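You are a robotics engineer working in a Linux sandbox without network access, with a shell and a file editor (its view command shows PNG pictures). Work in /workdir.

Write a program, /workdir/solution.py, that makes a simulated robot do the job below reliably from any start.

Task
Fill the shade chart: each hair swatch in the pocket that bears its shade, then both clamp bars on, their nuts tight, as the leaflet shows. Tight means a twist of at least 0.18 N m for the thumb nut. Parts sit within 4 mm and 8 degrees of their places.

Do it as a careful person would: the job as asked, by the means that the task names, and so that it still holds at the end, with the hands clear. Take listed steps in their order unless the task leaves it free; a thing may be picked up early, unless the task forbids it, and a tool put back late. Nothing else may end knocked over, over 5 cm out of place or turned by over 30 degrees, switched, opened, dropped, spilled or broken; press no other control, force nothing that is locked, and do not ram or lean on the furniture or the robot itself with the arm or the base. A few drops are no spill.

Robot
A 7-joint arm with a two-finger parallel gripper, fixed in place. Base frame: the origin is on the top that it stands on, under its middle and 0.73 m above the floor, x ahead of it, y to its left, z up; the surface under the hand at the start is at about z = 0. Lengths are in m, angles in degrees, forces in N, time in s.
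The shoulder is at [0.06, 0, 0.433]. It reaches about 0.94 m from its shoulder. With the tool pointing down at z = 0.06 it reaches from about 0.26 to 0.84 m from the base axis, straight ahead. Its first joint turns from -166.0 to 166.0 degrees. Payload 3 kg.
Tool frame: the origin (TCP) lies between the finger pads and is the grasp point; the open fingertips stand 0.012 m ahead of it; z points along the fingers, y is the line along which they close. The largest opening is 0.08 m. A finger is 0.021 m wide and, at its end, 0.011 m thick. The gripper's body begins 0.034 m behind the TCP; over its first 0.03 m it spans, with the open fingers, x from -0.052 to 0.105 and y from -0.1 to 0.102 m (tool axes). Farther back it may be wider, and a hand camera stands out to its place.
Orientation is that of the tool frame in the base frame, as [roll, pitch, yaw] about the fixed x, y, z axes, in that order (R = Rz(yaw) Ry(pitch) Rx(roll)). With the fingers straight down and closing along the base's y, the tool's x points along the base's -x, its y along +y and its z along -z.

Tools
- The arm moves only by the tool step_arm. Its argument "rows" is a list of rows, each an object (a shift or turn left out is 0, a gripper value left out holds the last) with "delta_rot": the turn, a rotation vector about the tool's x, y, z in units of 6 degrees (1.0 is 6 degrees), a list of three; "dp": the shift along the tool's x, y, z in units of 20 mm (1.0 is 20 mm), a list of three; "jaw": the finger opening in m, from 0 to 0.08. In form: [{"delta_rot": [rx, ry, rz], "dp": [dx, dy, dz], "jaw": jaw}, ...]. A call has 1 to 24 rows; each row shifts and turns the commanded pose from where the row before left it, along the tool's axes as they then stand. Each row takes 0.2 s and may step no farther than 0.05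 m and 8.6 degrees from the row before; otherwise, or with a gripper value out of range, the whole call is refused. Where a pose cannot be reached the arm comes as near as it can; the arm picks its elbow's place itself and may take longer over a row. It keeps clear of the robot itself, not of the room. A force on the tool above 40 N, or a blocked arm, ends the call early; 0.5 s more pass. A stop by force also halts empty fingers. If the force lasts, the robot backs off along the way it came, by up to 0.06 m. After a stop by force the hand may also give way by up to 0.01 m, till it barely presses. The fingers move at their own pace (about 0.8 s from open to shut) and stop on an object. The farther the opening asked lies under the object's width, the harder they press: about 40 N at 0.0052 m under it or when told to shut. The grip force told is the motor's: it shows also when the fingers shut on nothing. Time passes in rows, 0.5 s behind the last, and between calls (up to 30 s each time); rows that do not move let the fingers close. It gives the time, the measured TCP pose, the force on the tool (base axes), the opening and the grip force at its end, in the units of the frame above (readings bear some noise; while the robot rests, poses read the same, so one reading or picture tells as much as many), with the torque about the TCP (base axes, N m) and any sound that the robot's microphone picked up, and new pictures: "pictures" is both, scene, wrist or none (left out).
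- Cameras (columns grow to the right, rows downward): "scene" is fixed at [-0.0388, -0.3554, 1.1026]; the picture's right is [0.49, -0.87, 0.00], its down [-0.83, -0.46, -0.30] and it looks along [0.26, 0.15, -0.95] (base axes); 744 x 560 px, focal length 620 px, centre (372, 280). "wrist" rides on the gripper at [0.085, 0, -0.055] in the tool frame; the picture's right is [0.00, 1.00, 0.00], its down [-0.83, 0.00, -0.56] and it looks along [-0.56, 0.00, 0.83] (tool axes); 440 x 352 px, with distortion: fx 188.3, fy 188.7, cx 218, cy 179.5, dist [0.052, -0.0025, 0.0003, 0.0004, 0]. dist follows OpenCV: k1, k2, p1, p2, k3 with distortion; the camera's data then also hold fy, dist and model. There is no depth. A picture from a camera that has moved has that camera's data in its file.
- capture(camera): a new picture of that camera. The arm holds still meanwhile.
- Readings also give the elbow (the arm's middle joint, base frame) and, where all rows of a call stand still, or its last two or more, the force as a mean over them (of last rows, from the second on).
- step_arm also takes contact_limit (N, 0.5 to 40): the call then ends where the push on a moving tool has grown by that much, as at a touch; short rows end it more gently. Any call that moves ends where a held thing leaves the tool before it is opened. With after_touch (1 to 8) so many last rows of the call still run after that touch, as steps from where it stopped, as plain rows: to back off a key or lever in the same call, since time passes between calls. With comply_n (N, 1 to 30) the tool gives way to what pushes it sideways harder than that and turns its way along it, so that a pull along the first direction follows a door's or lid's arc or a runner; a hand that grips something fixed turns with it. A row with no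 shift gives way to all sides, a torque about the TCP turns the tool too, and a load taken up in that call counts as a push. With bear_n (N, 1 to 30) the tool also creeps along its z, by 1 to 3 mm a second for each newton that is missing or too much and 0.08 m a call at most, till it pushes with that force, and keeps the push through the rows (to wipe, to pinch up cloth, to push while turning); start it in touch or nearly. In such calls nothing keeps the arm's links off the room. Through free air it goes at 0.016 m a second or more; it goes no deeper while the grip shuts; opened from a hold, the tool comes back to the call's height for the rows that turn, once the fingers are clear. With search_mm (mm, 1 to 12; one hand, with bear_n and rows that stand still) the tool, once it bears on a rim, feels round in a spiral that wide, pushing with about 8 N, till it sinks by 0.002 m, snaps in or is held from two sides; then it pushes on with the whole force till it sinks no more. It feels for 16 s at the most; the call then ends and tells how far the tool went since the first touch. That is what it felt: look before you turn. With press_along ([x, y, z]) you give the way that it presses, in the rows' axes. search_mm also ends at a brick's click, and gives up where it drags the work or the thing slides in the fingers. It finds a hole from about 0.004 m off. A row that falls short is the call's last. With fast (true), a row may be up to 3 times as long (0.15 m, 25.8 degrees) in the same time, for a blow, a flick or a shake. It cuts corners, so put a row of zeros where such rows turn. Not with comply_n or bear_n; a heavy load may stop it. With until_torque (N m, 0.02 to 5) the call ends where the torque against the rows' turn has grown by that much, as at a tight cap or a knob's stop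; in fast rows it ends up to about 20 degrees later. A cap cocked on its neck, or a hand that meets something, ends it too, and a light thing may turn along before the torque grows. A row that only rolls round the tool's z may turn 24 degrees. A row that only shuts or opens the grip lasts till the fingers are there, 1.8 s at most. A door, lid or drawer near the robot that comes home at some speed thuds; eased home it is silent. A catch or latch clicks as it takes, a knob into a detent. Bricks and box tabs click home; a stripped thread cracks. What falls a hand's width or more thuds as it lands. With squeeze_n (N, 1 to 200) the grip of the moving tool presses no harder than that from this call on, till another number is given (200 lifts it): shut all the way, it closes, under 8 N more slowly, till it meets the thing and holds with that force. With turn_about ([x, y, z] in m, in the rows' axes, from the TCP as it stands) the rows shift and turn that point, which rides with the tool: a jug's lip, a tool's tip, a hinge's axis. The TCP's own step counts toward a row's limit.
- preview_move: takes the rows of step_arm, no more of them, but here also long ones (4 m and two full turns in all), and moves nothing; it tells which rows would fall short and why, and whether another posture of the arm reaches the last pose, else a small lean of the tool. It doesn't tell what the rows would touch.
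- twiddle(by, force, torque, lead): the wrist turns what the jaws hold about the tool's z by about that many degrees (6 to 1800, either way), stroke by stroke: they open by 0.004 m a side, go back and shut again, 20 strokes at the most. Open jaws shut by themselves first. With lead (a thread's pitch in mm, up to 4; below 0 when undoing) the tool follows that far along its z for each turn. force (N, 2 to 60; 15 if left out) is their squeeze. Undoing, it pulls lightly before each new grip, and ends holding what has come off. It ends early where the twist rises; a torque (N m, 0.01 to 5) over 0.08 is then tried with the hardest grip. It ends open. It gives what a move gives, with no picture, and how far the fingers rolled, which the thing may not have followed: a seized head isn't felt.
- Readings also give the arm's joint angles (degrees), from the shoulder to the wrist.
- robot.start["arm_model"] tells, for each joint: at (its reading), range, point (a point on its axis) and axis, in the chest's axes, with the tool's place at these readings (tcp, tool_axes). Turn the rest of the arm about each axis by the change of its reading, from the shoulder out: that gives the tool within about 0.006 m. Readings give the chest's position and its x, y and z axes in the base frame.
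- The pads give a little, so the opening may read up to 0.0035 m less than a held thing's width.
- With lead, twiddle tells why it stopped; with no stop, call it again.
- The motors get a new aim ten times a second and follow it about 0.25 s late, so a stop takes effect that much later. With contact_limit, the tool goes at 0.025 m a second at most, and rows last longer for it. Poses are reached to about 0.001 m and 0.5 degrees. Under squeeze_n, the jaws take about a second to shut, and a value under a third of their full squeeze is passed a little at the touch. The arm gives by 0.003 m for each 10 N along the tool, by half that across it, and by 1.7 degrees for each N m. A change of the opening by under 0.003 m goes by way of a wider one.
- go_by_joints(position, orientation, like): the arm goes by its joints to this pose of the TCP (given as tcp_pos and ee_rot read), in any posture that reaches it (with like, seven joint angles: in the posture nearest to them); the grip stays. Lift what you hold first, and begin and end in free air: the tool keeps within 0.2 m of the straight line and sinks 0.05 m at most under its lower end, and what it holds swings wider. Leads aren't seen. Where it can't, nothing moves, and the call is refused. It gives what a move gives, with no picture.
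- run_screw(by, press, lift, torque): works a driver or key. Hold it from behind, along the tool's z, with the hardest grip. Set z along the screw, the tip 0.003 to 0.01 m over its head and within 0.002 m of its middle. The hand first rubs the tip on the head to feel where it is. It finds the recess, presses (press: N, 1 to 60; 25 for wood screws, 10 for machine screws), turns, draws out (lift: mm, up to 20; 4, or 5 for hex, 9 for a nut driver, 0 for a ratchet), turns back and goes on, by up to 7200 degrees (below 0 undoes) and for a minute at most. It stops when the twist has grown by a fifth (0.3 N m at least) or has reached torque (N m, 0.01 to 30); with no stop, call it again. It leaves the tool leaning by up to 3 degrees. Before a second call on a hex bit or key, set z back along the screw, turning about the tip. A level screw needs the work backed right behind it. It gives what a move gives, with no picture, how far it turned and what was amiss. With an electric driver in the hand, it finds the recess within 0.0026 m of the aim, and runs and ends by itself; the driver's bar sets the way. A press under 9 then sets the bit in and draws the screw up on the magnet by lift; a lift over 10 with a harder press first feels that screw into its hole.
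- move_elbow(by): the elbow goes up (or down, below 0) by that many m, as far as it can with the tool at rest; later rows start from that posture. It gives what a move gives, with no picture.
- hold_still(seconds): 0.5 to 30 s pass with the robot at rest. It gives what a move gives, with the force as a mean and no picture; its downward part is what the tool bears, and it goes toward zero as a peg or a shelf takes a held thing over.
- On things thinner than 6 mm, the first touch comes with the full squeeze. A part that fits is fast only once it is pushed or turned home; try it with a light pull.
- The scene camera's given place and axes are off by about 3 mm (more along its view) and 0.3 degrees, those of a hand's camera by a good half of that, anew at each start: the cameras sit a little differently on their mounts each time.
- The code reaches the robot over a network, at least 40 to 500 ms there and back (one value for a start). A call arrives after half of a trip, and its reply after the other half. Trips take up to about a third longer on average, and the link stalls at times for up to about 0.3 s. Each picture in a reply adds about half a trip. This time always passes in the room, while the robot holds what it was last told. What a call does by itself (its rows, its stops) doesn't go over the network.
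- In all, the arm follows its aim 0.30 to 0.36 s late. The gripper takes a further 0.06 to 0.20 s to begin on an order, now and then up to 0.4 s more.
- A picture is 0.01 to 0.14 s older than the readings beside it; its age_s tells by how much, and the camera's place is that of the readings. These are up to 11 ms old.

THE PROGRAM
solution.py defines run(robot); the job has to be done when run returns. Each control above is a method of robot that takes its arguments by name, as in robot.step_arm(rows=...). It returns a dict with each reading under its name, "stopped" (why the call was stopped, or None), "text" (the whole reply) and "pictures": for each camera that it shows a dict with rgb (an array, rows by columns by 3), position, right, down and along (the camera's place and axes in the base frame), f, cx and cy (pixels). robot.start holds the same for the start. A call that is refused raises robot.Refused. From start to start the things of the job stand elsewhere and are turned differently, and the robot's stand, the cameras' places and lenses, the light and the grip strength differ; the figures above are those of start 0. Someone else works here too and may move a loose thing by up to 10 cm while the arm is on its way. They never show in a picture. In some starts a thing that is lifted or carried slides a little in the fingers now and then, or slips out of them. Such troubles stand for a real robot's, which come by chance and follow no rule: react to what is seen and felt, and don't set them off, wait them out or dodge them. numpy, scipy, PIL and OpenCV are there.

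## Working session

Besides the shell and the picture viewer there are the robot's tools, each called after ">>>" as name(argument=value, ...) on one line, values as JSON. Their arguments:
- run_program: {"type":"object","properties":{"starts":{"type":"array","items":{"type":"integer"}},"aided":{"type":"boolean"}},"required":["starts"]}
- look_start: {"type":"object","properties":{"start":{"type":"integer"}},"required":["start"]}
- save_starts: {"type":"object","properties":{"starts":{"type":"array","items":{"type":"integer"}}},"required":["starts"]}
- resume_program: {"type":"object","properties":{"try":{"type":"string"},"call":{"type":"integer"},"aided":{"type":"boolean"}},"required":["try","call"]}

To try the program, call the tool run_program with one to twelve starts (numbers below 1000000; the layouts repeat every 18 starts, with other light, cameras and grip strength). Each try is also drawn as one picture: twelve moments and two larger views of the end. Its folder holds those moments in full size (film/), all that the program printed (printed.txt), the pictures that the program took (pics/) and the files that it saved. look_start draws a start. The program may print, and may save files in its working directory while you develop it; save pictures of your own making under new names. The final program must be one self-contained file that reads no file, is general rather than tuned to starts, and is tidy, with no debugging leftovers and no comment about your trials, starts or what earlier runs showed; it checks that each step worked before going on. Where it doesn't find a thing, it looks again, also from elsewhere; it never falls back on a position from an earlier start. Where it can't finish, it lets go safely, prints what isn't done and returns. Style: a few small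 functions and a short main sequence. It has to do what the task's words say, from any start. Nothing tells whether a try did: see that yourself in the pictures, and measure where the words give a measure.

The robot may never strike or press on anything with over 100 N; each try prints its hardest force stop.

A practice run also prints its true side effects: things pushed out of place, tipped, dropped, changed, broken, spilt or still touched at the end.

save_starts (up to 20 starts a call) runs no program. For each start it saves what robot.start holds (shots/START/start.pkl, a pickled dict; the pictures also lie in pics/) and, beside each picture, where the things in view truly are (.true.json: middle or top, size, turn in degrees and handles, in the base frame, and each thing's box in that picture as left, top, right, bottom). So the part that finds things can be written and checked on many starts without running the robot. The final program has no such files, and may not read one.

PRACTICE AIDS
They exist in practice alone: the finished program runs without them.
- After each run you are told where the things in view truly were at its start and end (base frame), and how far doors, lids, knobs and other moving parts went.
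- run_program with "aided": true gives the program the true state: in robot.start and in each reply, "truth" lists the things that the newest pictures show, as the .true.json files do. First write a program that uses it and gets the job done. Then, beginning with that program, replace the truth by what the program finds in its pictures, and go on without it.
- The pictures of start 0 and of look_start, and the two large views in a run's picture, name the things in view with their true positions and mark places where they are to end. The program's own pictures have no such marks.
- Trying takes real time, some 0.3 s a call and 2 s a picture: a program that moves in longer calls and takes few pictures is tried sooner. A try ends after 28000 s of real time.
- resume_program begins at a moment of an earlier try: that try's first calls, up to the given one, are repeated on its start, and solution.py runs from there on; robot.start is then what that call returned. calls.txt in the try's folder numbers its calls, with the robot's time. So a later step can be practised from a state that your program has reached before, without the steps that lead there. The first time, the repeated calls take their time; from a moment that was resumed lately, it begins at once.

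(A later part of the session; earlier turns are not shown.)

```bash
cd /workdir/dev; cat src/b_vision.py
```

```text
# ---------------------------------------------------------------- pictures

WHITE, PINK = np.float32([-0.15, -0.08]), np.float32([-0.8, -0.43])


def tool_pose(reply):
    pose = level(*reply['tcp_pos'])
    pose[:3, :3] = Rotation.from_euler('xyz', reply['ee_rot'], degrees=True).as_matrix()
    return pose


def camera_mount(reply):
    """The hand camera's stated pose in the tool frame."""
    lens = reply['pictures']['wrist']
    pose = level(*lens['position'])
    pose[:3, :3] = Rotation.from_matrix(np.column_stack([lens['right'], lens['down'], lens['along']])).as_matrix()
    return between(tool_pose(reply), pose)


def ramp(values, low, high):
    return np.clip((values - low) / (high - low), 0, 1)


class View:
    """A picture of the hand camera. Colours are (log brightness, log green/red, log green/blue)."""

    def __init__(self, reply, mount):
        self.lens = lens = reply['pictures']['wrist']
        self.tool, self.mount = tool_pose(reply), mount
        self.eye = (self.tool @ mount)[:3, 3]
        self.rgb = lens['rgb'].astype(np.float32)
        log = np.log(cv2.GaussianBlur(self.rgb, (0, 0), 0.6) + 4)
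        self.colour = np.dstack([log.mean(2), log[..., 1] - log[..., 0], log[..., 1] - log[..., 2]])
        self.free = 1 - self.cover(self.tool @ fingers(reply['finger_gap']), 3)
        self.free[-20:] = 0

    def pixels(self, points):
        """Columns and rows of points of the room; those behind the camera land far outside."""
        x, y, z = np.moveaxis(placed(np.linalg.inv(self.tool @ self.mount), points), -1, 0)
        z = np.maximum(z, 0.4 * np.hypot(x, y) + 1e-6)
        x, y = x / z, y / z
        k1, k2, p1, p2, k3 = self.lens['dist']
        r = x * x + y * y
        radial = 1 + r * (k1 + r * (k2 + r * k3))
        x, y = (x * radial + 2 * p1 * x * y + p2 * (r + 2 * x * x),
                y * radial + 2 * p2 * x * y + p1 * (r + 2 * y * y))
        return np.stack([self.lens['cx'] + self.lens['f'] * x, self.lens['cy'] + self.lens['fy'] * y], -1)

    def sample(self, image, points):
        """The image's values at a table (rows, columns, 3) of points; 0 outside the picture."""
        return cv2.remap(image, self.pixels(points).astype(np.float32), None, cv2.INTER_LINEAR)

    def cover(self, solids, margin=0):
        """The mask of the pixels that these boxes cover, grown by a margin in pixels."""
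        mask = np.zeros(self.rgb.shape[:2], np.uint8)
        steps = np.linspace(-1, 1, 9) / MM
        for box in solids:
            hull = cv2.convexHull(self.pixels(placed(box, lattice(steps, steps, steps))).round().astype(np.int32))
            cv2.fillConvexPoly(mask, hull, 1)
        return cv2.dilate(mask, np.ones((2 * margin + 1,) * 2, np.uint8)).astype(np.float32)

    def against(self, tint):
        """The colours relative to those of the surface of this tint around each pixel."""
        tinted = self.colour - np.float32([0, *tint])
        tinted[(self.rgb.max(2) > 245) & (self.rgb.min(2) > 150), 1:] = WHITE
        weight = (np.linalg.norm(tinted[..., 1:], axis=2) < 0.05) * self.free

        def spread(image):
            return cv2.GaussianBlur(image, (0, 0), 9) + 0.02 * cv2.blur(image, (121, 121)) + 1e-4 * image.mean()
        tinted[..., 0] -= spread(weight * tinted[..., 0]) / (spread(weight) + 1e-12)
        return tinted


def ground(frame, xs, ys, z):
    """A table of points on a level plane; xs and ys are in m."""
    return placed(frame, np.dstack([*np.meshgrid(xs, ys, indexing='ij'), np.full((len(xs), len(ys)), z)]))


def mosaic(views, images, points):
    """The images laid onto the points, each trusted most right below its camera, and where any shows."""
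    total, weights = 0, 1e-12
    for view, image in zip(views, images):
        ray = points - view.eye
        weight = (view.sample(view.free, points) > 0.99) * (ray[..., 2] ** 2 / (ray ** 2).sum(2)) ** 4
        total, weights = total + weight * view.sample(image, points), weights + weight
    return (total / weights).astype(np.float32), weights > 1e-4


def table_tint(views):
    """The commonest tint around the robot."""
    points = ground(level(), np.arange(0, 0.6, 0.005), np.arange(-0.5, 0.5, 0.005), 0)
    maps = [mosaic(views, [view.colour[..., k].copy() for view in views], points) for k in (1, 2)]
    tints = np.column_stack([image[seen] for image, seen in maps])
    tint = np.median(tints, 0)
    for width in (0.1, 0.05, 0.03):
        tint = np.median(tints[np.linalg.norm(tints - tint, axis=1) < width], 0)
    return tint


def tint_gap(colour, tint):
    return np.linalg.norm(colour[..., 1:] - np.float32(tint), axis=-1)


def off_table(colour):
    return ramp(tint_gap(colour, 0), 0.05, 0.13)


def whiteness(colour):
    return ramp(colour[..., 0], 0.05, 0.35) * ramp(tint_gap(colour, WHITE), 0.2, 0.1) * off_table(colour)


def pinkness(colour):
    return ramp(tint_gap(colour, PINK), 0.6, 0.25)


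def greyness(colour):
    return ramp(colour[..., 0], 0.35, 0) * ramp(tint_gap(colour, WHITE), 0.25, 0.12) * off_table(colour)


def match_level(views, images, template, size, z, headings, centre, reach, cell):
    """Yields (score, pose) of the best place for each heading of a template(x, y) on a plane."""
    xs, ys = (np.arange(-s, s + cell / 2, cell) for s in size)
    pattern = template(*np.meshgrid(xs / MM, ys / MM, indexing='ij')).astype(np.float32)
    span = np.arange(-reach - max(size), reach + max(size), cell)
    image, _ = mosaic(views, images, ground(level(*centre), span, span, z))
    for heading in headings:
        turn = cv2.getRotationMatrix2D((-span[0] / cell,) * 2, -heading, 1)
        scores = cv2.matchTemplate(cv2.warpAffine(image, turn, image.shape), pattern, cv2.TM_CCORR)
        i, j = np.unravel_index(scores.argmax(), scores.shape)
        yield scores[i, j] / pattern[pattern > 0].sum(), level(*centre, 0, heading) @ level(span[i] + size[0], span[j] + size[1])


# ---------------------------------------------------------------- fitting models to edges

def find_edges(view, image, points, tangents, brighter, span, least):
    """Looks across each model edge for the steepest rise of the image toward its brighter side.

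    Gives the points whose edge was found, the pixels found and the edges' normals in the picture.
    """
    pixel = view.pixels(points)
    along, across = (view.pixels(points + 1e-4 * way) - pixel for way in (tangents, brighter))
    normal = along[:, ::-1] * (1, -1) / (np.linalg.norm(along, axis=1, keepdims=True) + 1e-12)
    scale = (normal * across).sum(1, keepdims=True) / 1e-4
    normal *= np.sign(scale)
    steps = np.arange(-16, 16.1, 0.25)
    line = pixel[:, None] + steps[:, None] * normal[:, None]
    where = [line[..., 1], line[..., 0]]
    rise = gaussian_filter1d(map_coordinates(image, where, order=1, mode='nearest'), 2.5, order=1) * 4
    rise[(np.abs(steps) > np.maximum(1.5, span * np.abs(scale))) | (map_coordinates(view.free, where, order=1) < 0.99)] = 0
    best = rise.argmax(1).clip(1, len(steps) - 2)
    left, peak, right = (rise[np.arange(len(best)), best + k] for k in (-1, 0, 1))
    found = (peak > least) & (left > 0) & (right > 0)
    offset = steps[best] + 0.125 * (left - right) / np.minimum(left - 2 * peak + right, -1e-9)
    return found, (pixel + offset[:, None] * normal)[found], normal[found]


def chart_edges():
    """Points on the outlines of the board and of its colour patches, with the way to the white side."""
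    x0, x1, y0, y1, _, z = BOARD
    edges = [(lattice([x0], np.linspace(y0 + 4, y1 - 4, 20), [z]), (1, 0, 0)),
             (lattice([x1], np.linspace(y0 + 4, y1 - 4, 20), [z]), (-1, 0, 0))]
    edges += [(lattice([-110, -100, -90, -80, 15, 25, 75, 85, 95, 105], [y], [z]), (0, -np.sign(y), 0)) for y in (y0, y1)]
    for x, y in POCKETS:
        edges.append((lattice([x + 24], y + np.linspace(-11, 11, 5), [z]), (1, 0, 0)))
        edges += [(lattice([x + 18, x + 21], [y + 15 * side], [z]), (0, side, 0)) for side in (-1, 1)]
    return (np.concatenate([points for points, _ in edges]),
            np.concatenate([np.tile(way, (len(points), 1)) for points, way in edges]))


def fit_chart(views, chart, spans, stiffness):
    """Refines the chart's pose and the camera's seat on its mount; gives both and the share of edges that fit."""
    points, white = chart_edges()
    mount = views[0].mount

    def poses(x):
        return chart @ level(x[0] * MM, x[1] * MM, 0, x[2]), mount @ twist(x[3:6] * MM, x[6:])

    def misfit(x):
        pose, seat = poses(x)
        errors = []
        for view, (found, pixel, normal) in zip(views, seen):
            view.mount = seat
            errors.append(((view.pixels(placed(pose, points[found])) - pixel) * normal).sum(1))
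        return np.concatenate(errors + [stiffness * x[3:6] / 2, stiffness * x[6:] / 0.2])

    x = np.zeros(9)
    for span in spans:
        pose = poses(x)[0]
        way = white @ pose[:3, :3].T
        seen = [find_edges(view, view.rgb.min(2), placed(pose, points), np.cross(way, (0, 0, 1)), way, span, 6)
                for view in views]
        x = least_squares(misfit, x, loss='cauchy', f_scale=0.3).x
    errors = np.abs(misfit(x)[:-6])
    return *poses(x), (errors < 0.5).sum() / max(len(errors), 100)


def find_chart(views, tint):
    """The rough pose of the white board with its two dark rows, and how well it matches."""
    def template(x, y):
        board = (x > BOARD[0]) & (x < BOARD[1]) & (y > BOARD[2]) & (y < BOARD[3])
        dark = np.any([(np.abs(x - px - 8) < 16) & (np.abs(y - py) < 15) for px, py in POCKETS], axis=0)
        return np.where(board, np.where(dark, -1., 1.), -2.)
    images = [whiteness(view.against(tint)) for view in views]
    return max(match_level(views, images, template, (0.148, 0.184), 0.01, range(-90, 91, 2), (0.3, 0), 0.3, 0.004),
               key=lambda match: match[0])


def pocket_shades(views, chart):
    """The colour of the patch at each pocket, relative to the white board beside it."""
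    shades = []
    for x, y in POCKETS:
        patch = placed(chart, lattice([x + 19, x + 20.5], np.linspace(y - 9, y + 9, 5), [10]))[None]
        board = placed(chart, lattice([x + 42, x - 25], np.linspace(y - 9, y + 9, 5), [10]))[None]
        readings = [np.median(view.sample(view.colour, patch)[0], 0) - np.median(view.sample(view.colour, board)[0], 0)
                    for view in views if min(view.sample(view.free, p).min() for p in (patch, board)) > 0.99]
        shades.append(np.median(readings, 0))
    return np.array(shades)


def find_leaflet(views, tint, chart):
    """The pose of the leaflet, from the line on which its front stands behind the chart."""
    def template(x, y):
        return np.where((x > 0) & (np.abs(y) < 210), 1., -1.)
    images = [off_table(view.against(tint)) for view in views]
    headings = heading_of(chart) + np.arange(-30, 31, 2)
    _, foot = max(match_level(views, images, template, (0.016, 0.232), 0, headings, (chart @ level(0.2))[:2, 3], 0.1, 0.004),
                  key=lambda match: match[0])
    return foot @ level(0.097)


# ---------------------------------------------------------------- finding the loose parts

def mirrored(half, z):
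    return np.array([(x, side * y, z) for x, y in half for side in (-1, 1)]) * MM


def ring(radius, z, count=12):
    angles = np.arange(count) * 2 * np.pi / count
    return np.column_stack([radius * np.cos(angles), radius * np.sin(angles), np.full(count, z)]) * MM


LOOP = mirrored([(-20, 4), (-26, 5.5), (-32, 7), (-38, 8.3), (-44, 9), (-50, 8.3), (-55, 6), (-58, 2)], 9)
BY_LOOP = mirrored([(-17, 11), (-25, 14), (-33, 16.5), (-42, 18), (-51, 17.5), (-59, 14.5), (-65, 9), (-68, 3), (-44, 0)], 8)
EDGEWISE = mirrored([(x, 2.5) for x in range(-16, -60, -6)], 20)
BY_EDGEWISE = mirrored([*((x, 12) for x in range(-17, -66, -8)), (-69, 3)], 13)
TAG = lattice([-5.5, 0, 5.5], [-7.5, -4, 0, 4, 7.5], [18])
BY_TAG = np.concatenate([lattice([9], [-7, 0, 7], [18]), lattice([-4, 4], [-12, 12], [17])])
NUT = np.concatenate([ring(5, 18), ring(10, 18), ring(11, 9)])
BY_NUT = ring(15.5, 16, 24)
TIPPED = lattice([-7, 0, 7], [-11, -5, 5, 11], [14])
BY_TIPPED = mirrored([(-12, 2), (-12, 6), (-5, 16), (5, 16), (12, 6), (12, 2)], 24)


def spread_out(places, points):
    """The points of a model at each of several places (x, y, heading)."""
    cos, sin = np.cos(np.radians(places[:, 2:])), np.sin(np.radians(places[:, 2:]))
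    return np.dstack([places[:, :1] + cos * points[:, 0] - sin * points[:, 1],
                      places[:, 1:2] + sin * points[:, 0] + cos * points[:, 1], 0 * cos + points[:, 2]])


def climb(score, places, steps):
    """Moves the best of the places (x, y, heading) uphill on a score, in ever finer steps; gives its score and pose."""
    moves = np.array(list(itertools.product((0, -1, 1, -2, 2), repeat=3))) * steps
    for scale in (1, 1, 0.5, 0.25, 0.1):
        places = places[score(places).argmax()] + scale * moves
    scores = score(places)
    x, y, heading = places[scores.argmax()]
    return scores.max(), level(x, y, 0, heading)


def spots(view, image, z, size):
    """The places on a level plane where the image has a bright spot of about this size."""
    span = np.arange(-1.5, 1.5, 0.006) * view.eye[2]
    points = ground(level(*view.eye[:2]), span, span, z)
    plan, blur = view.sample(image, points), size / 3 / (span[1] - span[0])
    plan = cv2.GaussianBlur(plan, (0, 0), blur) - cv2.GaussianBlur(plan, (0, 0), 3 * blur)
    return points[(plan == maximum_filter(plan, 9)) & (plan > 0.26)][:, :2]


def steepness(view, pose):
    """1 for a thing right below the camera, less for one that is seen at a slant."""
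    ray = view.eye - pose[:3, 3]
    return ray[2] / np.linalg.norm(ray)


def face_of(view, pose, margin=0):
    """The picture of a tag's top in steps of 0.25 mm, with a margin in mm."""
    xs, ys = (np.arange(-half - margin, half + margin + 0.1, 0.25) * MM for half in (5.5, 7.5))
    return view.sample(view.colour, ground(pose, xs, ys, 0.018))[..., 0].copy()


def likeness(view, face, pose, play):
    """How well a tag's print shows within this many mm of the pose, from -1 to 1."""
    return cv2.matchTemplate(face_of(view, pose, play), face, cv2.TM_CCOEFF_NORMED).max()


def ink(view, pose):
    """How much darker than its surroundings the print on a tag's top is."""
    face = face_of(view, pose, -1)
    return np.percentile(cv2.morphologyEx(face, cv2.MORPH_BLACKHAT, np.ones((19, 19))), 90)


def find_swatches(view, colour, hair, white):
    """Swatches: a loop where the hair image is high, lying flat or edgewise at a tag where the white image is."""
    def score(shape, places):
        loop, by_loop, tag, by_tag = (view.sample(image, spread_out(places, points)).mean(1) for image, points in
                                      zip((hair, hair, white, white), (*shape, TAG, BY_TAG)))
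        return np.maximum(loop - 0.7 * by_loop, 0) * np.sqrt(np.maximum(tag - 0.4 * by_tag, 0))

    headings, steps = np.arange(0, 360, 6), (0.0015, 0.0015, 2.5)
    ways = np.column_stack([np.cos(np.radians(headings)), np.sin(np.radians(headings))])
    for spot in (*spots(view, white, 0.016, 0.016)[:, None] + 0 * ways, *spots(view, hair, 0.009, 0.03)[:, None] + 0.042 * ways):
        places = np.column_stack([spot, headings])
        for loop, by_loop, quarters in ((LOOP, BY_LOOP, 2), (EDGEWISE, BY_EDGEWISE, 1)):
            if score((loop, by_loop), places).max() > 0.15:
                best, pose = climb(partial(score, (loop, by_loop)), places, steps)
                printed = ink(view, pose) > 0.1
                shown = view.sample(view.free, placed(pose, [*BY_TAG, *BY_LOOP])[None]).mean() > 0.85
                if shown and (best > 0.45 if loop is LOOP else best > 0.6 and not printed):
                    shade = np.median(view.sample(colour, placed(pose, loop)[None])[0], 0)
                    yield Part('swatch', pose, best * steepness(view, pose), shade, quarters=0 if printed else quarters)


def find_nuts(view, grey):
    """Nuts: round patches of the grey image, with a hole if they are upside down, or square ones if they are tipped."""
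    def score(inside, outline, places):
        around = spread_out(places, outline)
        around[..., 2] *= ((around[..., :2] - places[:, None, :2]) * (view.eye[:2] - places[:, None, :2])).sum(2) < 0
        return view.sample(grey, spread_out(places, inside)).mean(1) - view.sample(grey, around).mean(1)

    for x, y in spots(view, grey, 0.012, 0.024):
        places = np.array([(x, y, heading) for heading in range(0, 180, 10)])
        standing, pose = climb(partial(score, NUT, BY_NUT), places[:1], (0.0015, 0.0015, 0))
        tipped, tipped_pose = climb(partial(score, TIPPED, BY_TIPPED), places, (0.0015, 0.0015, 4))
        hole, rim = (view.sample(view.colour, placed(pose, ring(radius, 18))[None])[..., 0].mean() for radius in (1.5, 6))
        if standing > 0.6 and view.sample(view.free, placed(pose, BY_NUT)[None]).min() > 0.99:
            best, pose, quarters = (tipped, tipped_pose, 1) if tipped > standing else (standing, pose, 2 * (rim - hole > 0.25))
            yield Part('nut', pose, best * steepness(view, pose), quarters=quarters)


def find_bars(views, images, centre, reach):
    """The long pink strips within reach of a centre, the best first."""
    def template(x, y):
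        return np.where((np.abs(x) < 153) & (np.abs(y) < 8), 1., np.where(np.abs(x) < 153, -0.3, -2.))
    matches = match_level(views, images, template, (0.162, 0.018), 0.01, np.arange(-90, 90, 1.5), centre, reach, 0.003)
    score, pose = max(matches, key=lambda match: match[0])
    if score < 0.5:
        return []
    bar = Part('bar', pose, score)
    return [bar] + find_bars(views, [image * (1 - view.cover(bar.boxes(), 3)) for view, image in zip(views, images)], centre, reach)


def distinct(parts):
    """The first of each group of sightings that lie on one another; a dark loop can pass for a nut, so nuts give way."""
    kept = []
    for part in sorted(parts, key=lambda part: part.kind == 'nut'):
        if all(clearance(part.boxes(), other.boxes()) > -0.007 for other in kept if (other.kind == 'bar') == (part.kind == 'bar')):
            kept.append(part)
    return kept


def slide(view, kind, pose, reach):
    """How far along its x a part lies from the pose, by the tag's or nut's far edge or the bar's hole; else None."""
    if kind == 'swatch':
        image, inside, outside = -view.colour[..., 1], *(lattice([x], np.linspace(-6, 6, 25), [18]) for x in (6.5, 8.1))
    elif kind == 'nut':
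        image, inside, outside = -view.colour[..., 0], *(np.roll(ring(radius, 18, 72), 6, 0)[:13] for radius in (11.1, 12.5))
    else:
        image, inside, outside = -view.colour[..., 0], *(ring(radius, 12, 24) for radius in (2.4, 4.3))
    shifts = np.arange(-reach, reach, 0.0001)
    places = np.column_stack([pose[:2, 3] + shifts[:, None] * pose[:2, 0], np.full(len(shifts), heading_of(pose))])
    inside, outside = (spread_out(places, points + (0, 0, pose[2, 3])) for points in (inside, outside))
    step = gaussian_filter1d((view.sample(image, inside) - view.sample(image, outside)).mean(1), 3)
    step *= view.sample(view.free, outside).mean(1) > 0.5
    return shifts[step.argmax()] if step.max() > 0.04 and 0 < step.argmax() < len(shifts) - 1 else None


def bar_sits(view, tint, pose):
    """Whether a bar shows at this pose, with both of its ends in their places."""
    pink = pinkness(view.against(tint))
    shares = [[view.sample(pink, placed(pose, lattice([end * x], [-5, 0, 5], [12]))[None]).mean() for x in (150, 156.5)] for end in (-1, 1)]
    note('ends', np.round(shares, 2).tolist())  #DBG
    return all(inside - outside > 0.4 for inside, outside in shares)


def refit_bar(view, tint, bar):
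    """The bar as a close view shows it, by its sides and its middle hole; None if these don't show."""
    colour, along = view.against(tint), np.linspace(-80, 80, 21)
    pink = pinkness(colour) * view.free

    def sides(places):
        return (view.sample(pink, spread_out(places, lattice(along, [-6.5, 6.5], [12]))).mean(1)
                - view.sample(pink, spread_out(places, lattice(along, [-10, 10], [11]))).mean(1))
    score, pose = climb(sides, np.array([[*bar.pose[:2, 3], heading_of(bar.pose)]]), (0.002, 0.002, 1))
    shift = slide(view, 'bar', pose, 0.025) if score > 0.35 else None
    return None if shift is None else Part('bar', pose @ level(shift), score)


# ---------------------------------------------------------------- finding a part that has fallen anyhow

def ball(radius):
    points = lattice(*[(-1, 0, 1)] * 3)
    points = points[points.any(1)]
    return radius * MM * points / np.linalg.norm(points, axis=1, keepdims=True)


MIDDLE = {'swatch': np.array([-0.04, 0, 0.009]), 'bar': np.array([0, 0, 0.006]), 'nut': np.array([0, 0, 0.009])}
CORE = {'swatch': np.concatenate([LOOP, lattice([-11, -15], [0], [9])]) - MIDDLE['swatch'],
        'bar': lattice(np.linspace(-148, 148, 16), [-3, 3], [-3, 3]),
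        'nut': ball(8)}
SHELL = {'swatch': np.concatenate([BY_LOOP, LOOP[::2] + (0, 0, 0.012), LOOP[1::2] - (0, 0, 0.012),
                                   lattice([0, 3], [0], [9])]) - MIDDLE['swatch'],
         'bar': np.concatenate([lattice(np.linspace(-148, 148, 6), [-10, 10], [-10, 10]), lattice([-160, 160], [-3, 3], [-3, 3])]),
         'nut': ball(18)}


def resemblance(colour, part):
    """How much each pixel has the colour of this part, from 0 to 1."""
    if part.kind != 'swatch':
        return pinkness(colour) if part.kind == 'bar' else greyness(colour + np.float32([0.3, 0, 0]))
    gap = np.linalg.norm((colour - part.colour) * (0.25, 1, 1), axis=-1)
    return ramp(gap / (0.12 + 0.25 * tint_gap(part.colour, WHITE)), 1.2, 0.6).astype(np.float32)


def carve(views, images, masks, axes):
    """How well the images agree that each point of a grid is filled; the nearer views count for more."""
    layers = []
    for z in axes[2]:
        points, total, weights = ground(level(), *axes[:2], z), 0, 1e-9
        for view, image, mask in zip(views, images, masks):
            weight = view.sample(mask, points) / ((points - view.eye) ** 2).sum(2)
            total, weights = total + weight * view.sample(image, points), weights + weight
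        layers.append((total / weights) ** 2)
    return np.dstack(layers)


def fit_volume(volume, cell, kind, peak):
    """The score and pose, in cells and degrees, with which a part's model best fills a volume near one of its peaks."""
    def score(places):
        turns = Rotation.from_euler('xyz', places[:, 3:], degrees=True).as_matrix()
        core, shell = (map_coordinates(volume, (turns @ points.T / cell + places[:, :3, None]).swapaxes(0, 1), order=1).mean(1)
                       for points in (CORE[kind], SHELL[kind]))
        return core - 0.7 * shell - (np.abs(places[:, 4]) > 45)

    chance, places = np.random.default_rng(0), np.array([[*peak, 0, 0, heading] for heading in range(0, 360, 10)])
    spread = np.r_[np.full(3, (0.03 if kind == 'bar' else 0.008) / cell), 40, 12, 20]
    for scale in 0.8 ** np.arange(22):
        tries = places[chance.integers(len(places), size=1000)] + scale * spread * chance.normal(size=(1000, 6))
        places = np.concatenate([places, tries])
        places = places[np.argsort(-score(places))[:30]]
    return score(places)[0], places[0]


def find_stray(views, tint, like, known, hidden, centre, reach):
    """The best match, at any height and slant, for a part like this one outside the known boxes; its pose is its middle's."""
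    cell = max(reach / 130, 0.002)
    axes = [*(np.arange(middle - reach, middle + reach, cell) for middle in centre), np.arange(0.001, 0.07, cell)]
    corner = np.array([axis[0] for axis in axes])
    volume = carve(views, [resemblance(view.against(tint), like) for view in views],
                   [view.free * (1 - view.cover(hidden)) for view in views], axes)
    cells = np.argwhere(volume > 0.05)
    for box in known:
        volume[tuple(cells[np.abs(placed(np.linalg.inv(box), corner + cell * cells)).max(1) < 1].T)] = 0
    blurred = gaussian_filter(volume, 0.007 / cell)
    peaks = sorted(np.argwhere(blurred == maximum_filter(blurred, 9)), key=lambda peak: -blurred[tuple(peak)])
    score, place = max((fit_volume(volume, cell, like.kind, peak) for peak in peaks[:4]), key=lambda fit: fit[0])
    return Part(like.kind, level(*corner + cell * place[:3], place[5]) @ twist(turn=(0, place[4], 0)), score)
```

```bash
cd /workdir/dev; cat src/c_motion.py
```

```text
# ---------------------------------------------------------------- moving

PLENTY = 0.006
TRAVEL = np.array([0.006, 1, 1, 0.004, 0.004])


class Setback(Exception):
    """A step did not come off; the text says what was seen or felt."""


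def polar(pose):
    """A hand pose as a station round the shoulder: (azimuth, radius, height, roll, lean)."""
    x, y = pose[:2, 3] - SHOULDER[:2]
    azimuth, heading = np.degrees(np.arctan2(y, x)), heading_of(pose)
    forward, _, up = level(heading=-heading)[:3, :3] @ pose[:3, 2]
    return np.array([azimuth, np.hypot(x, y), pose[2, 3], MID_ROLL + wrapped(heading - azimuth - MID_ROLL),
                     np.degrees(np.arctan2(-forward, -up))])


def from_polar(azimuth, radius, z, roll, lean):
    x, y = SHOULDER[:2] + radius * np.array([np.cos(np.radians(azimuth)), np.sin(np.radians(azimuth))])
    return hand_pose(x, y, z, azimuth + roll, lean)


def travel(start, goal):
    """About how far the hand's outer parts move between two stations."""
    return np.linalg.norm((goal - start) * TRAVEL)


def sweep(start, goal):
    """The poses of a move between two stations, easing in and out."""
    azimuth, radius, z, roll, lean = goal - start
    rows = max(np.linalg.norm([np.radians(azimuth) * max(start[1], goal[1]), radius, z]) / 0.04,
               np.hypot(azimuth + roll, lean) / 8)
    pace = np.r_[0.5, np.ones(max(0, int(np.ceil(rows - 1.1)))), 0.5, 0.1]
    return [from_polar(*start + share * (goal - start)) for share in np.cumsum(pace) / pace.sum()]


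def line(start, goal, stride):
    """The poses of a straight move."""
    step = between(start, goal)
    count = int(max(np.linalg.norm(step[:3, 3]) / stride, np.linalg.norm(turn_of(step)) / 8) + 0.999)
    return [start @ twist(step[:3, 3] * k / count, turn_of(step) * k / count) for k in range(1, count + 1)]


def advance(start, goal, free):
    """The last free station on the direct way from one station to another."""
    for station in np.linspace(start, goal, int(travel(start, goal) / 0.012) + 2)[1:]:
        if not free(station):
            return start
        start = station
    return goal


def straightened(way, free):
    """The way without the corners that it can do without."""
    if len(way) < 3:
        return way
    last = next(k for k in range(len(way) - 1, 0, -1) if k == 1 or advance(way[0], way[k], free) is way[k])
    return [way[0], *straightened(way[last:], free)]


def plain_ways(start, goal, free):
    """Yields the direct way between two stations and those by one corner, as far as they are free."""
    middle = (start + goal) / 2
    stops = ([np.r_[middle[0], radius, z, middle[3:]]] for z in (middle[2], 0.16, 0.24) for radius in (0.4, 0.32))
    for stop in ([], *stops):
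        way = [start, *stop, goal]
        if all(advance(first, second, free) is second for first, second in zip(way, way[1:])):
            yield way


def detours(start, goal, free):
    """Yields free ways between two stations: two trees grow from the ends toward random stations until they meet."""
    chance, trees = np.random.default_rng(0), ([[start]], [[goal]])
    low = np.min([start, goal, (180, 0.25, 0.06, 180, 0)], axis=0) - (20, 0, 0, 40, 0)
    high = np.max([start, goal, (-180, 0.45, 0.25, -180, 35)], axis=0) + (20, 0, 0, 40, 0)
    for turn in range(600):
        target = start + chance.random() * (goal - start) + chance.normal(size=5) * min(0.04 + 0.004 * turn, 0.15) / TRAVEL
        target = target.clip(low, high)
        for tree in trees[::(-1) ** turn]:
            way = min(tree, key=lambda way: travel(way[-1], target))
            end = advance(way[-1], target, free)
            tree.append([*way, end])
            met, target = end is target, end
        if met:
            way, trees = straightened(trees[0][-1] + trees[1][-1][-2::-1], free), ([[start]], [[goal]])
            yield way


def roomiest(options, slack):
    """The first option with plenty of slack, else the one with the most; None if there is no room at all."""
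    best, most = None, 0
    for option in options:
        found = slack(option)
        if found > most:
            best, most = option, found
        if most >= PLENTY:
            break
    return best


class Arm:
    """Keeps track of the commanded pose, so that moves can be given as poses in the base frame."""

    def __init__(self, robot):
        self.robot = robot
        self.take(robot.start)

    def take(self, reply, aim=None):
        self.reply, self.pose, self.gap = reply, tool_pose(reply), reply['finger_gap']
        self.aim = self.pose if aim is None else aim

    def rows(self, poses):
        """The rows through the poses, in steps that the robot takes without rounding, and where they end."""
        aim, rows = self.aim, []
        for pose in poses:
            step = between(aim, pose)
            shift, turn = step[:3, 3].round(4), turn_of(step).round(2)
            aim = aim @ twist(shift, turn)
            rows.append({'dp': (shift / 0.02).tolist(), 'delta_rot': (turn / 6).tolist()})
        return rows, aim

    def follow(self, poses, jaw=None, picture=False, **options):
        """Runs through the poses; tells whether the hand got to the last one."""
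        for first in range(0, len(poses), 24):
            rows, aim = self.rows(poses[first:first + 24])
            if jaw is not None and first == 0:
                rows[0]['jaw'] = float(jaw)
            if picture and first + 24 >= len(poses):
                options['pictures'] = 'wrist'
            reply = self.robot.step_arm(rows=rows, **options)
            error = between(aim, tool_pose(reply))
            arrived = not (reply['stopped'] or any('out of reach' in key for key in reply)
                           or np.linalg.norm(error[:3, 3]) > 0.012 or np.linalg.norm(turn_of(error)) > 4)
            self.take(reply, aim if arrived else None)
            if not arrived:
                return False
        return True

    def reaches(self, poses):
        """Whether the arm could run through the poses."""
        rows, _ = self.rows(poses[::-(len(poses) // 23 + 1)][::-1])
        return 'every row is in reach' in self.robot.preview_move(rows=rows)['text']

    def pose_at(self, joints):
        """The hand pose at these joint angles."""
        model, pose = self.robot.start['arm_model'], level(*self.robot.start['chest position'])
        for angle, at, point, axis in zip(joints, model['at'], np.array(model['point']), np.array(model['axis'])):
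            pose = pose @ twist(point, axis * (angle - at)) @ twist(-point)
        return pose @ np.vstack([np.column_stack([*model['tool_axes'], model['tcp']]), (0, 0, 0, 1)])

    def take_posture(self, joints):
        pose = self.pose_at(joints)
        angles = Rotation.from_matrix(pose[:3, :3]).as_euler('xyz', degrees=True)
        self.take(self.robot.go_by_joints(position=pose[:3, 3].tolist(), orientation=angles.tolist(), like=list(joints)))

    def raise_elbow(self):
        """Sets the elbow upright again if it has strayed to one side."""
        (x, y), (u, v) = (place[:2] - SHOULDER[:2] for place in (placed(self.pose, (0, 0, -0.207)), np.array(self.reply['elbow'])))
        if abs(x * v - y * u) > 0.05 * np.hypot(x, y):
            self.take(self.robot.move_elbow(by=0.15), self.aim)

    def grip(self, opening, picture=False, **options):
        self.follow([self.aim] * 2, opening, picture, **options)

    def trim(self, goal):
        """Shifts the hand till it reads the goal's place; the small error of its turn stays."""
        for gain in (1, 0.5):
            error = goal[:3, 3] - self.pose[:3, 3]
            if np.linalg.norm(error) < 0.0004:
                break
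            self.follow([level(*gain * error) @ self.aim] * 2)
        self.aim = level(*goal[:3, 3] - self.aim[:3, 3]) @ self.aim

    def lower(self, z, force, stride=0.003):
        """Goes straight down to a height, or till it meets this force."""
        self.follow(line(self.aim, raised(self.aim, z - self.aim[2, 3]), stride), contact_limit=force)

    def feel_in(self, width, force):
        """Feels round on a rim, in a spiral this wide in mm, till the held part sinks in."""
        self.take(self.robot.step_arm(rows=[{}] * 4, bear_n=force, search_mm=width, press_along=(-self.aim[2, :3]).tolist()))
```

```bash
cd /workdir/dev; cat src/d_bench.py
```

```text
# ---------------------------------------------------------------- the bench

OPEN_AIR = 0.07
LOOP_TO_PATCH = np.array([0.3, -0.12, -0.07])
OVER_CHART = ((0.06, 0, 0.17, 0, 20), (0, 0.08, 0.1, 90, 15), (0.05, 0.07, 0.085, 0, 15),
              (-0.02, 0, 0.09, 0, 15), (0.05, -0.07, 0.085, 0, 15), (0, -0.08, 0.1, -90, 15))
EASY_BENDS = ((-8, 0, 152, 0, 36), (-22, 0, 156, 0, 46), (-25, 0, 145, 0, 60))
ARCS = ((0.42, 80), (0.3, 125), (0.54, 110))


def shade_gap(colour, shade):
    return np.linalg.norm((colour - shade - LOOP_TO_PATCH) * (0.4, 1, 1))


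class Bench:
    """The arm, and what is known of the things around it."""

    def __init__(self, robot):
        self.arm = Arm(robot)
        self.mount = camera_mount(robot.start)
        self.tint = self.table = self.chart = self.held = None
        self.board = self.leaflet = NOTHING
        self.loose, self.empty, self.filled, self.shunned = [], [], [], []

    def low_things(self, but=None):
        return np.concatenate([self.board, solids(part for part in self.loose + self.filled if part is not but)])

    def load(self):
        return NOTHING if self.held is None else self.held.boxes()

    def room(self, pose, opening, load, passing):
        """The room to spare round the hand; only in passing must the fingers and their load keep off the low things too."""
        whole = pose @ np.concatenate([HAND, fingers(opening), load])
        low = np.concatenate([self.low_things(), CLUTTER if passing else TABLE])
        return min(PLENTY, clearance(whole, STAND) - 0.009, clearance(whole, self.leaflet) - 0.015,
                   clearance(forearm(pose), self.leaflet), clearance(whole if passing else pose @ HAND, low) - 0.002)

    def slack(self, pose, opening, load=NOTHING, passing=False):
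        """What there is to spare at a hand pose, in room and in the joints' range; below 0 the hand cannot be there."""
        x, y, z = placed(np.linalg.inv(pose), SHOULDER)
        wrist = np.hypot(np.hypot(x, y) - 0.088, z + 0.207) - 0.216
        return min(wrist, (ROLL_RANGE - abs(polar(pose)[3] - MID_ROLL)) * MM, self.room(pose, opening, load, passing))

    def way_up(self, pose, opening, load=NOTHING):
        """The best pose straight above a low one for moving off, at most in the open air, and its slack."""
        lowest = min(corners(box)[:, 2].min() for box in pose @ np.concatenate([fingers(opening), load]))
        least = min(self.slack(pose, opening, load), 0) - 0.001
        tops = itertools.takewhile(lambda top: self.slack(top, opening, load) > least,
                                   (raised(pose, rise) for rise in np.arange(0, max(OPEN_AIR - lowest, 0) + 0.004, 0.005)))
        return max(((top, self.slack(top, opening, load, True)) for top in tops), key=lambda found: (found[1], found[0][2, 3]))

    def access(self, pose, opening, load=NOTHING):
        """The slack for coming to a low pose and leaving it; it counts for less where the hand has failed before."""
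        here = self.slack(pose, opening, load)
        failures = sum(travel(polar(pose), station) < 0.04 for station in self.shunned)
        return here if here < 0 else min(here, self.way_up(pose, opening, load)[1]) * 0.1 ** failures

    def plan(self, goal, opening):
        """The poses up from where the hand is, and those from there across and down to the goal; None if there are none."""
        arm, load = self.arm, self.load()
        tops = self.way_up(arm.aim, arm.gap, load), self.way_up(goal, opening, load)
        ends = [polar(top) for top, _ in tops]

        def free(station):
            need = min(PLENTY, *(slack + 0.1 * travel(end, station) for end, (_, slack) in zip(ends, tops)))
            return self.slack(from_polar(*station), opening, load, True) > need - 0.001
        up, down = line(arm.aim, tops[0][0], 0.02), [*line(tops[1][0], goal, 0.02), goal]
        ways = itertools.chain(plain_ways(*ends, free), detours(*ends, free)) if tops[1][1] > -0.002 else []
        for way in itertools.islice(ways, 8):
            across = [pose for leg in zip(way, way[1:]) for pose in sweep(*leg)]
            if arm.reaches([*up, *across, *down, raised(goal, -0.02)]):
                note('go', len(up), len(across), len(way), polar(goal).round(3))  #DBG
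                return up, across + down
        return None

    def unwind(self):
        """Takes the arm by its joints to an easy posture, out of one in which its wrist is wound up."""
        arm, load = self.arm, self.load()
        arm.follow(line(arm.aim, self.way_up(arm.aim, arm.gap, load)[0], 0.02))
        now, need = np.array(arm.reply['joint angles']), self.room(arm.pose, arm.gap, load, True) - 0.002
        for turn, bends, roll in itertools.product((0, 20, -20, 45, -45), EASY_BENDS, (0, -70, -140, 60)):
            joints = [polar(arm.pose)[0] + turn, *bends, roll]
            if all(self.room(arm.pose_at(step), arm.gap, load, True) > need for step in np.linspace(now, joints, 50)):
                note('UNWIND', now, joints)  #DBG
                arm.take_posture(joints)
                break
        self.check_hold()

    def go(self, goal, opening=None, picture=False):
        """Takes the hand up, across and down to the goal; it opens on the way across."""
        arm, passing_gap = self.arm, self.arm.gap if opening is None else opening
        legs = self.plan(goal, passing_gap)
        if legs is None:
            self.unwind()
            legs = self.plan(goal, passing_gap)
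        if legs is None:
            self.shunned.append(polar(goal))
            raise Setback('there is no room to get there')
        up, on = legs
        arrived = arm.follow(up + on, None, picture) if opening is None else arm.follow(up) and arm.follow(on, opening, picture)
        self.check_hold()
        if not arrived:
            raise Setback(f'the arm did not get there: {arm.reply["stopped"]}')

    def check_hold(self):
        if self.held is not None and self.arm.gap < 0.008:
            self.held = None
            raise Setback('it has slipped out of the fingers')

    def view(self):
        return View(self.arm.reply, self.mount)

    def look(self, pose):
        self.go(pose, picture=True)
        view = self.view()
        self.arm.raise_elbow()
        return view

    def look_from(self, poses):
        """The views from those of the poses that the hand can get to."""
        views = []
        for pose in poses:
            if self.slack(pose, self.arm.gap, passing=True) > 0:
                with suppress(Setback):
                    views.append(self.look(pose))
        return views

    def look_around(self, radius, spread):
        """Views of the table from an arc above everything on it."""
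        azimuths = np.linspace(-spread, spread, 6) * (1 if polar(self.arm.aim)[0] < 0 else -1)
        return self.look_from(from_polar(azimuth, radius, 0.31, 0, 25) for azimuth in azimuths)

    def look_over_chart(self):
        return self.look_from(self.chart @ hand_pose(*where) for where in OVER_CHART)

    def sightings(self, views, bars=None):
        """The loose parts in the views; the bars are searched for unless they are given."""
        fixed = np.concatenate([self.board, self.leaflet, STAND, solids(self.filled)])
        colours = [view.against(self.tint) for view in views]
        masks = [view.free * (1 - view.cover(fixed, 1)) for view in views]
        if bars is None:
            bars = find_bars(views, [pinkness(colour) * mask for colour, mask in zip(colours, masks)], (0.3, 0), 0.4)
        parts = []
        for view, colour, mask in zip(views, colours, masks):
            mask, white = mask * (1 - view.cover(solids(bars))), whiteness(colour)
            parts += find_swatches(view, colour, off_table(colour) * (1 - white) * mask, white * mask)
            parts += find_nuts(view, greyness(colour) * mask)
        return bars + distinct(sorted((part for part in parts if part.score > 0.42), key=lambda part: -part.score))

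    def search(self, seat):
        """Finds the loose parts anew, from more and more places until the one for this seat shows."""
        views = []
        for arc in ARCS:
            views += self.look_around(*arc)
            self.loose = self.sightings(views)
            if self.part_for(seat):
                return

    def locate_chart(self):
        """Finds the chart and the leaflet, and calibrates the camera on the chart; gives the views taken."""
        views = []
        for arc in ARCS:
            views += self.look_around(*arc)
            self.tint = table_tint(views)
            score, chart = find_chart(views, self.tint)
            if score > 0.3:
                self.chart, self.mount, _ = fit_chart(views, chart, (0.006, 0.004, 0.002), 1)
                self.board, self.leaflet = self.chart @ CHART, find_leaflet(views, self.tint, self.chart) @ LEAFLET
                close = self.look_over_chart()
                self.chart, self.mount, share = fit_chart(views + close, self.chart, (0.004, 0.003, 0.002, 0.0015), 0.3)
                note('chart', self.chart[:2, 3] * 1e3, heading_of(self.chart), share, len(close))  #DBG
                if share > 0.6:
                    return views, close
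        raise Setback('the chart is not to be seen')

    def study(self):
        """Finds the chart, its seats with their shades, and the loose parts."""
        arm = self.arm
        arm.follow([arm.aim, *line(arm.aim, raised(arm.aim, max(0.31 - arm.aim[2, 3], 0)), 0.03)], 0)
        views, close = self.locate_chart()
        self.board = self.chart @ CHART
        self.loose = self.sightings(views)
        spots = [placed(part.pose, lattice([-30, 30], [-30, 30], [0])) for part in self.loose]
        self.table = Delaunay(np.concatenate([corners(self.board[0]), *spots])[:, :2])
        shades = pocket_shades(views + close, self.chart)
        self.empty = [Part('swatch', self.chart @ level(x * MM, y * MM, 0.01), colour=shade, name=f'swatch {k + 1}')
                      for k, ((x, y), shade) in enumerate(zip(POCKETS, shades))]
        self.empty += [Part(kind, self.chart @ level(x * MM, 0, z, 90), name=f'{row} {kind}')
                       for kind, z in (('bar', 0.029), ('nut', 0.041)) for x, row in zip(ROWS, ('far', 'near'))]

    def part_for(self, seat):
        """The loose part that belongs in a seat, or None."""
        parts = [part for part in self.loose if part.kind == seat.kind]
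        if seat.kind != 'swatch' or not parts:
            return min(parts, key=lambda part: apart(part.pose, seat.pose), default=None)
        seats = [other for other in self.empty if other.kind == 'swatch']
        gaps = np.array([[shade_gap(part.colour, other.colour) for other in seats] for part in parts])
        for i, j in zip(*linear_sum_assignment(np.minimum(gaps, 0.6) ** 2)):
            if seats[j] is seat and gaps[i, j] < 0.5:
                return parts[i]
        return None
```

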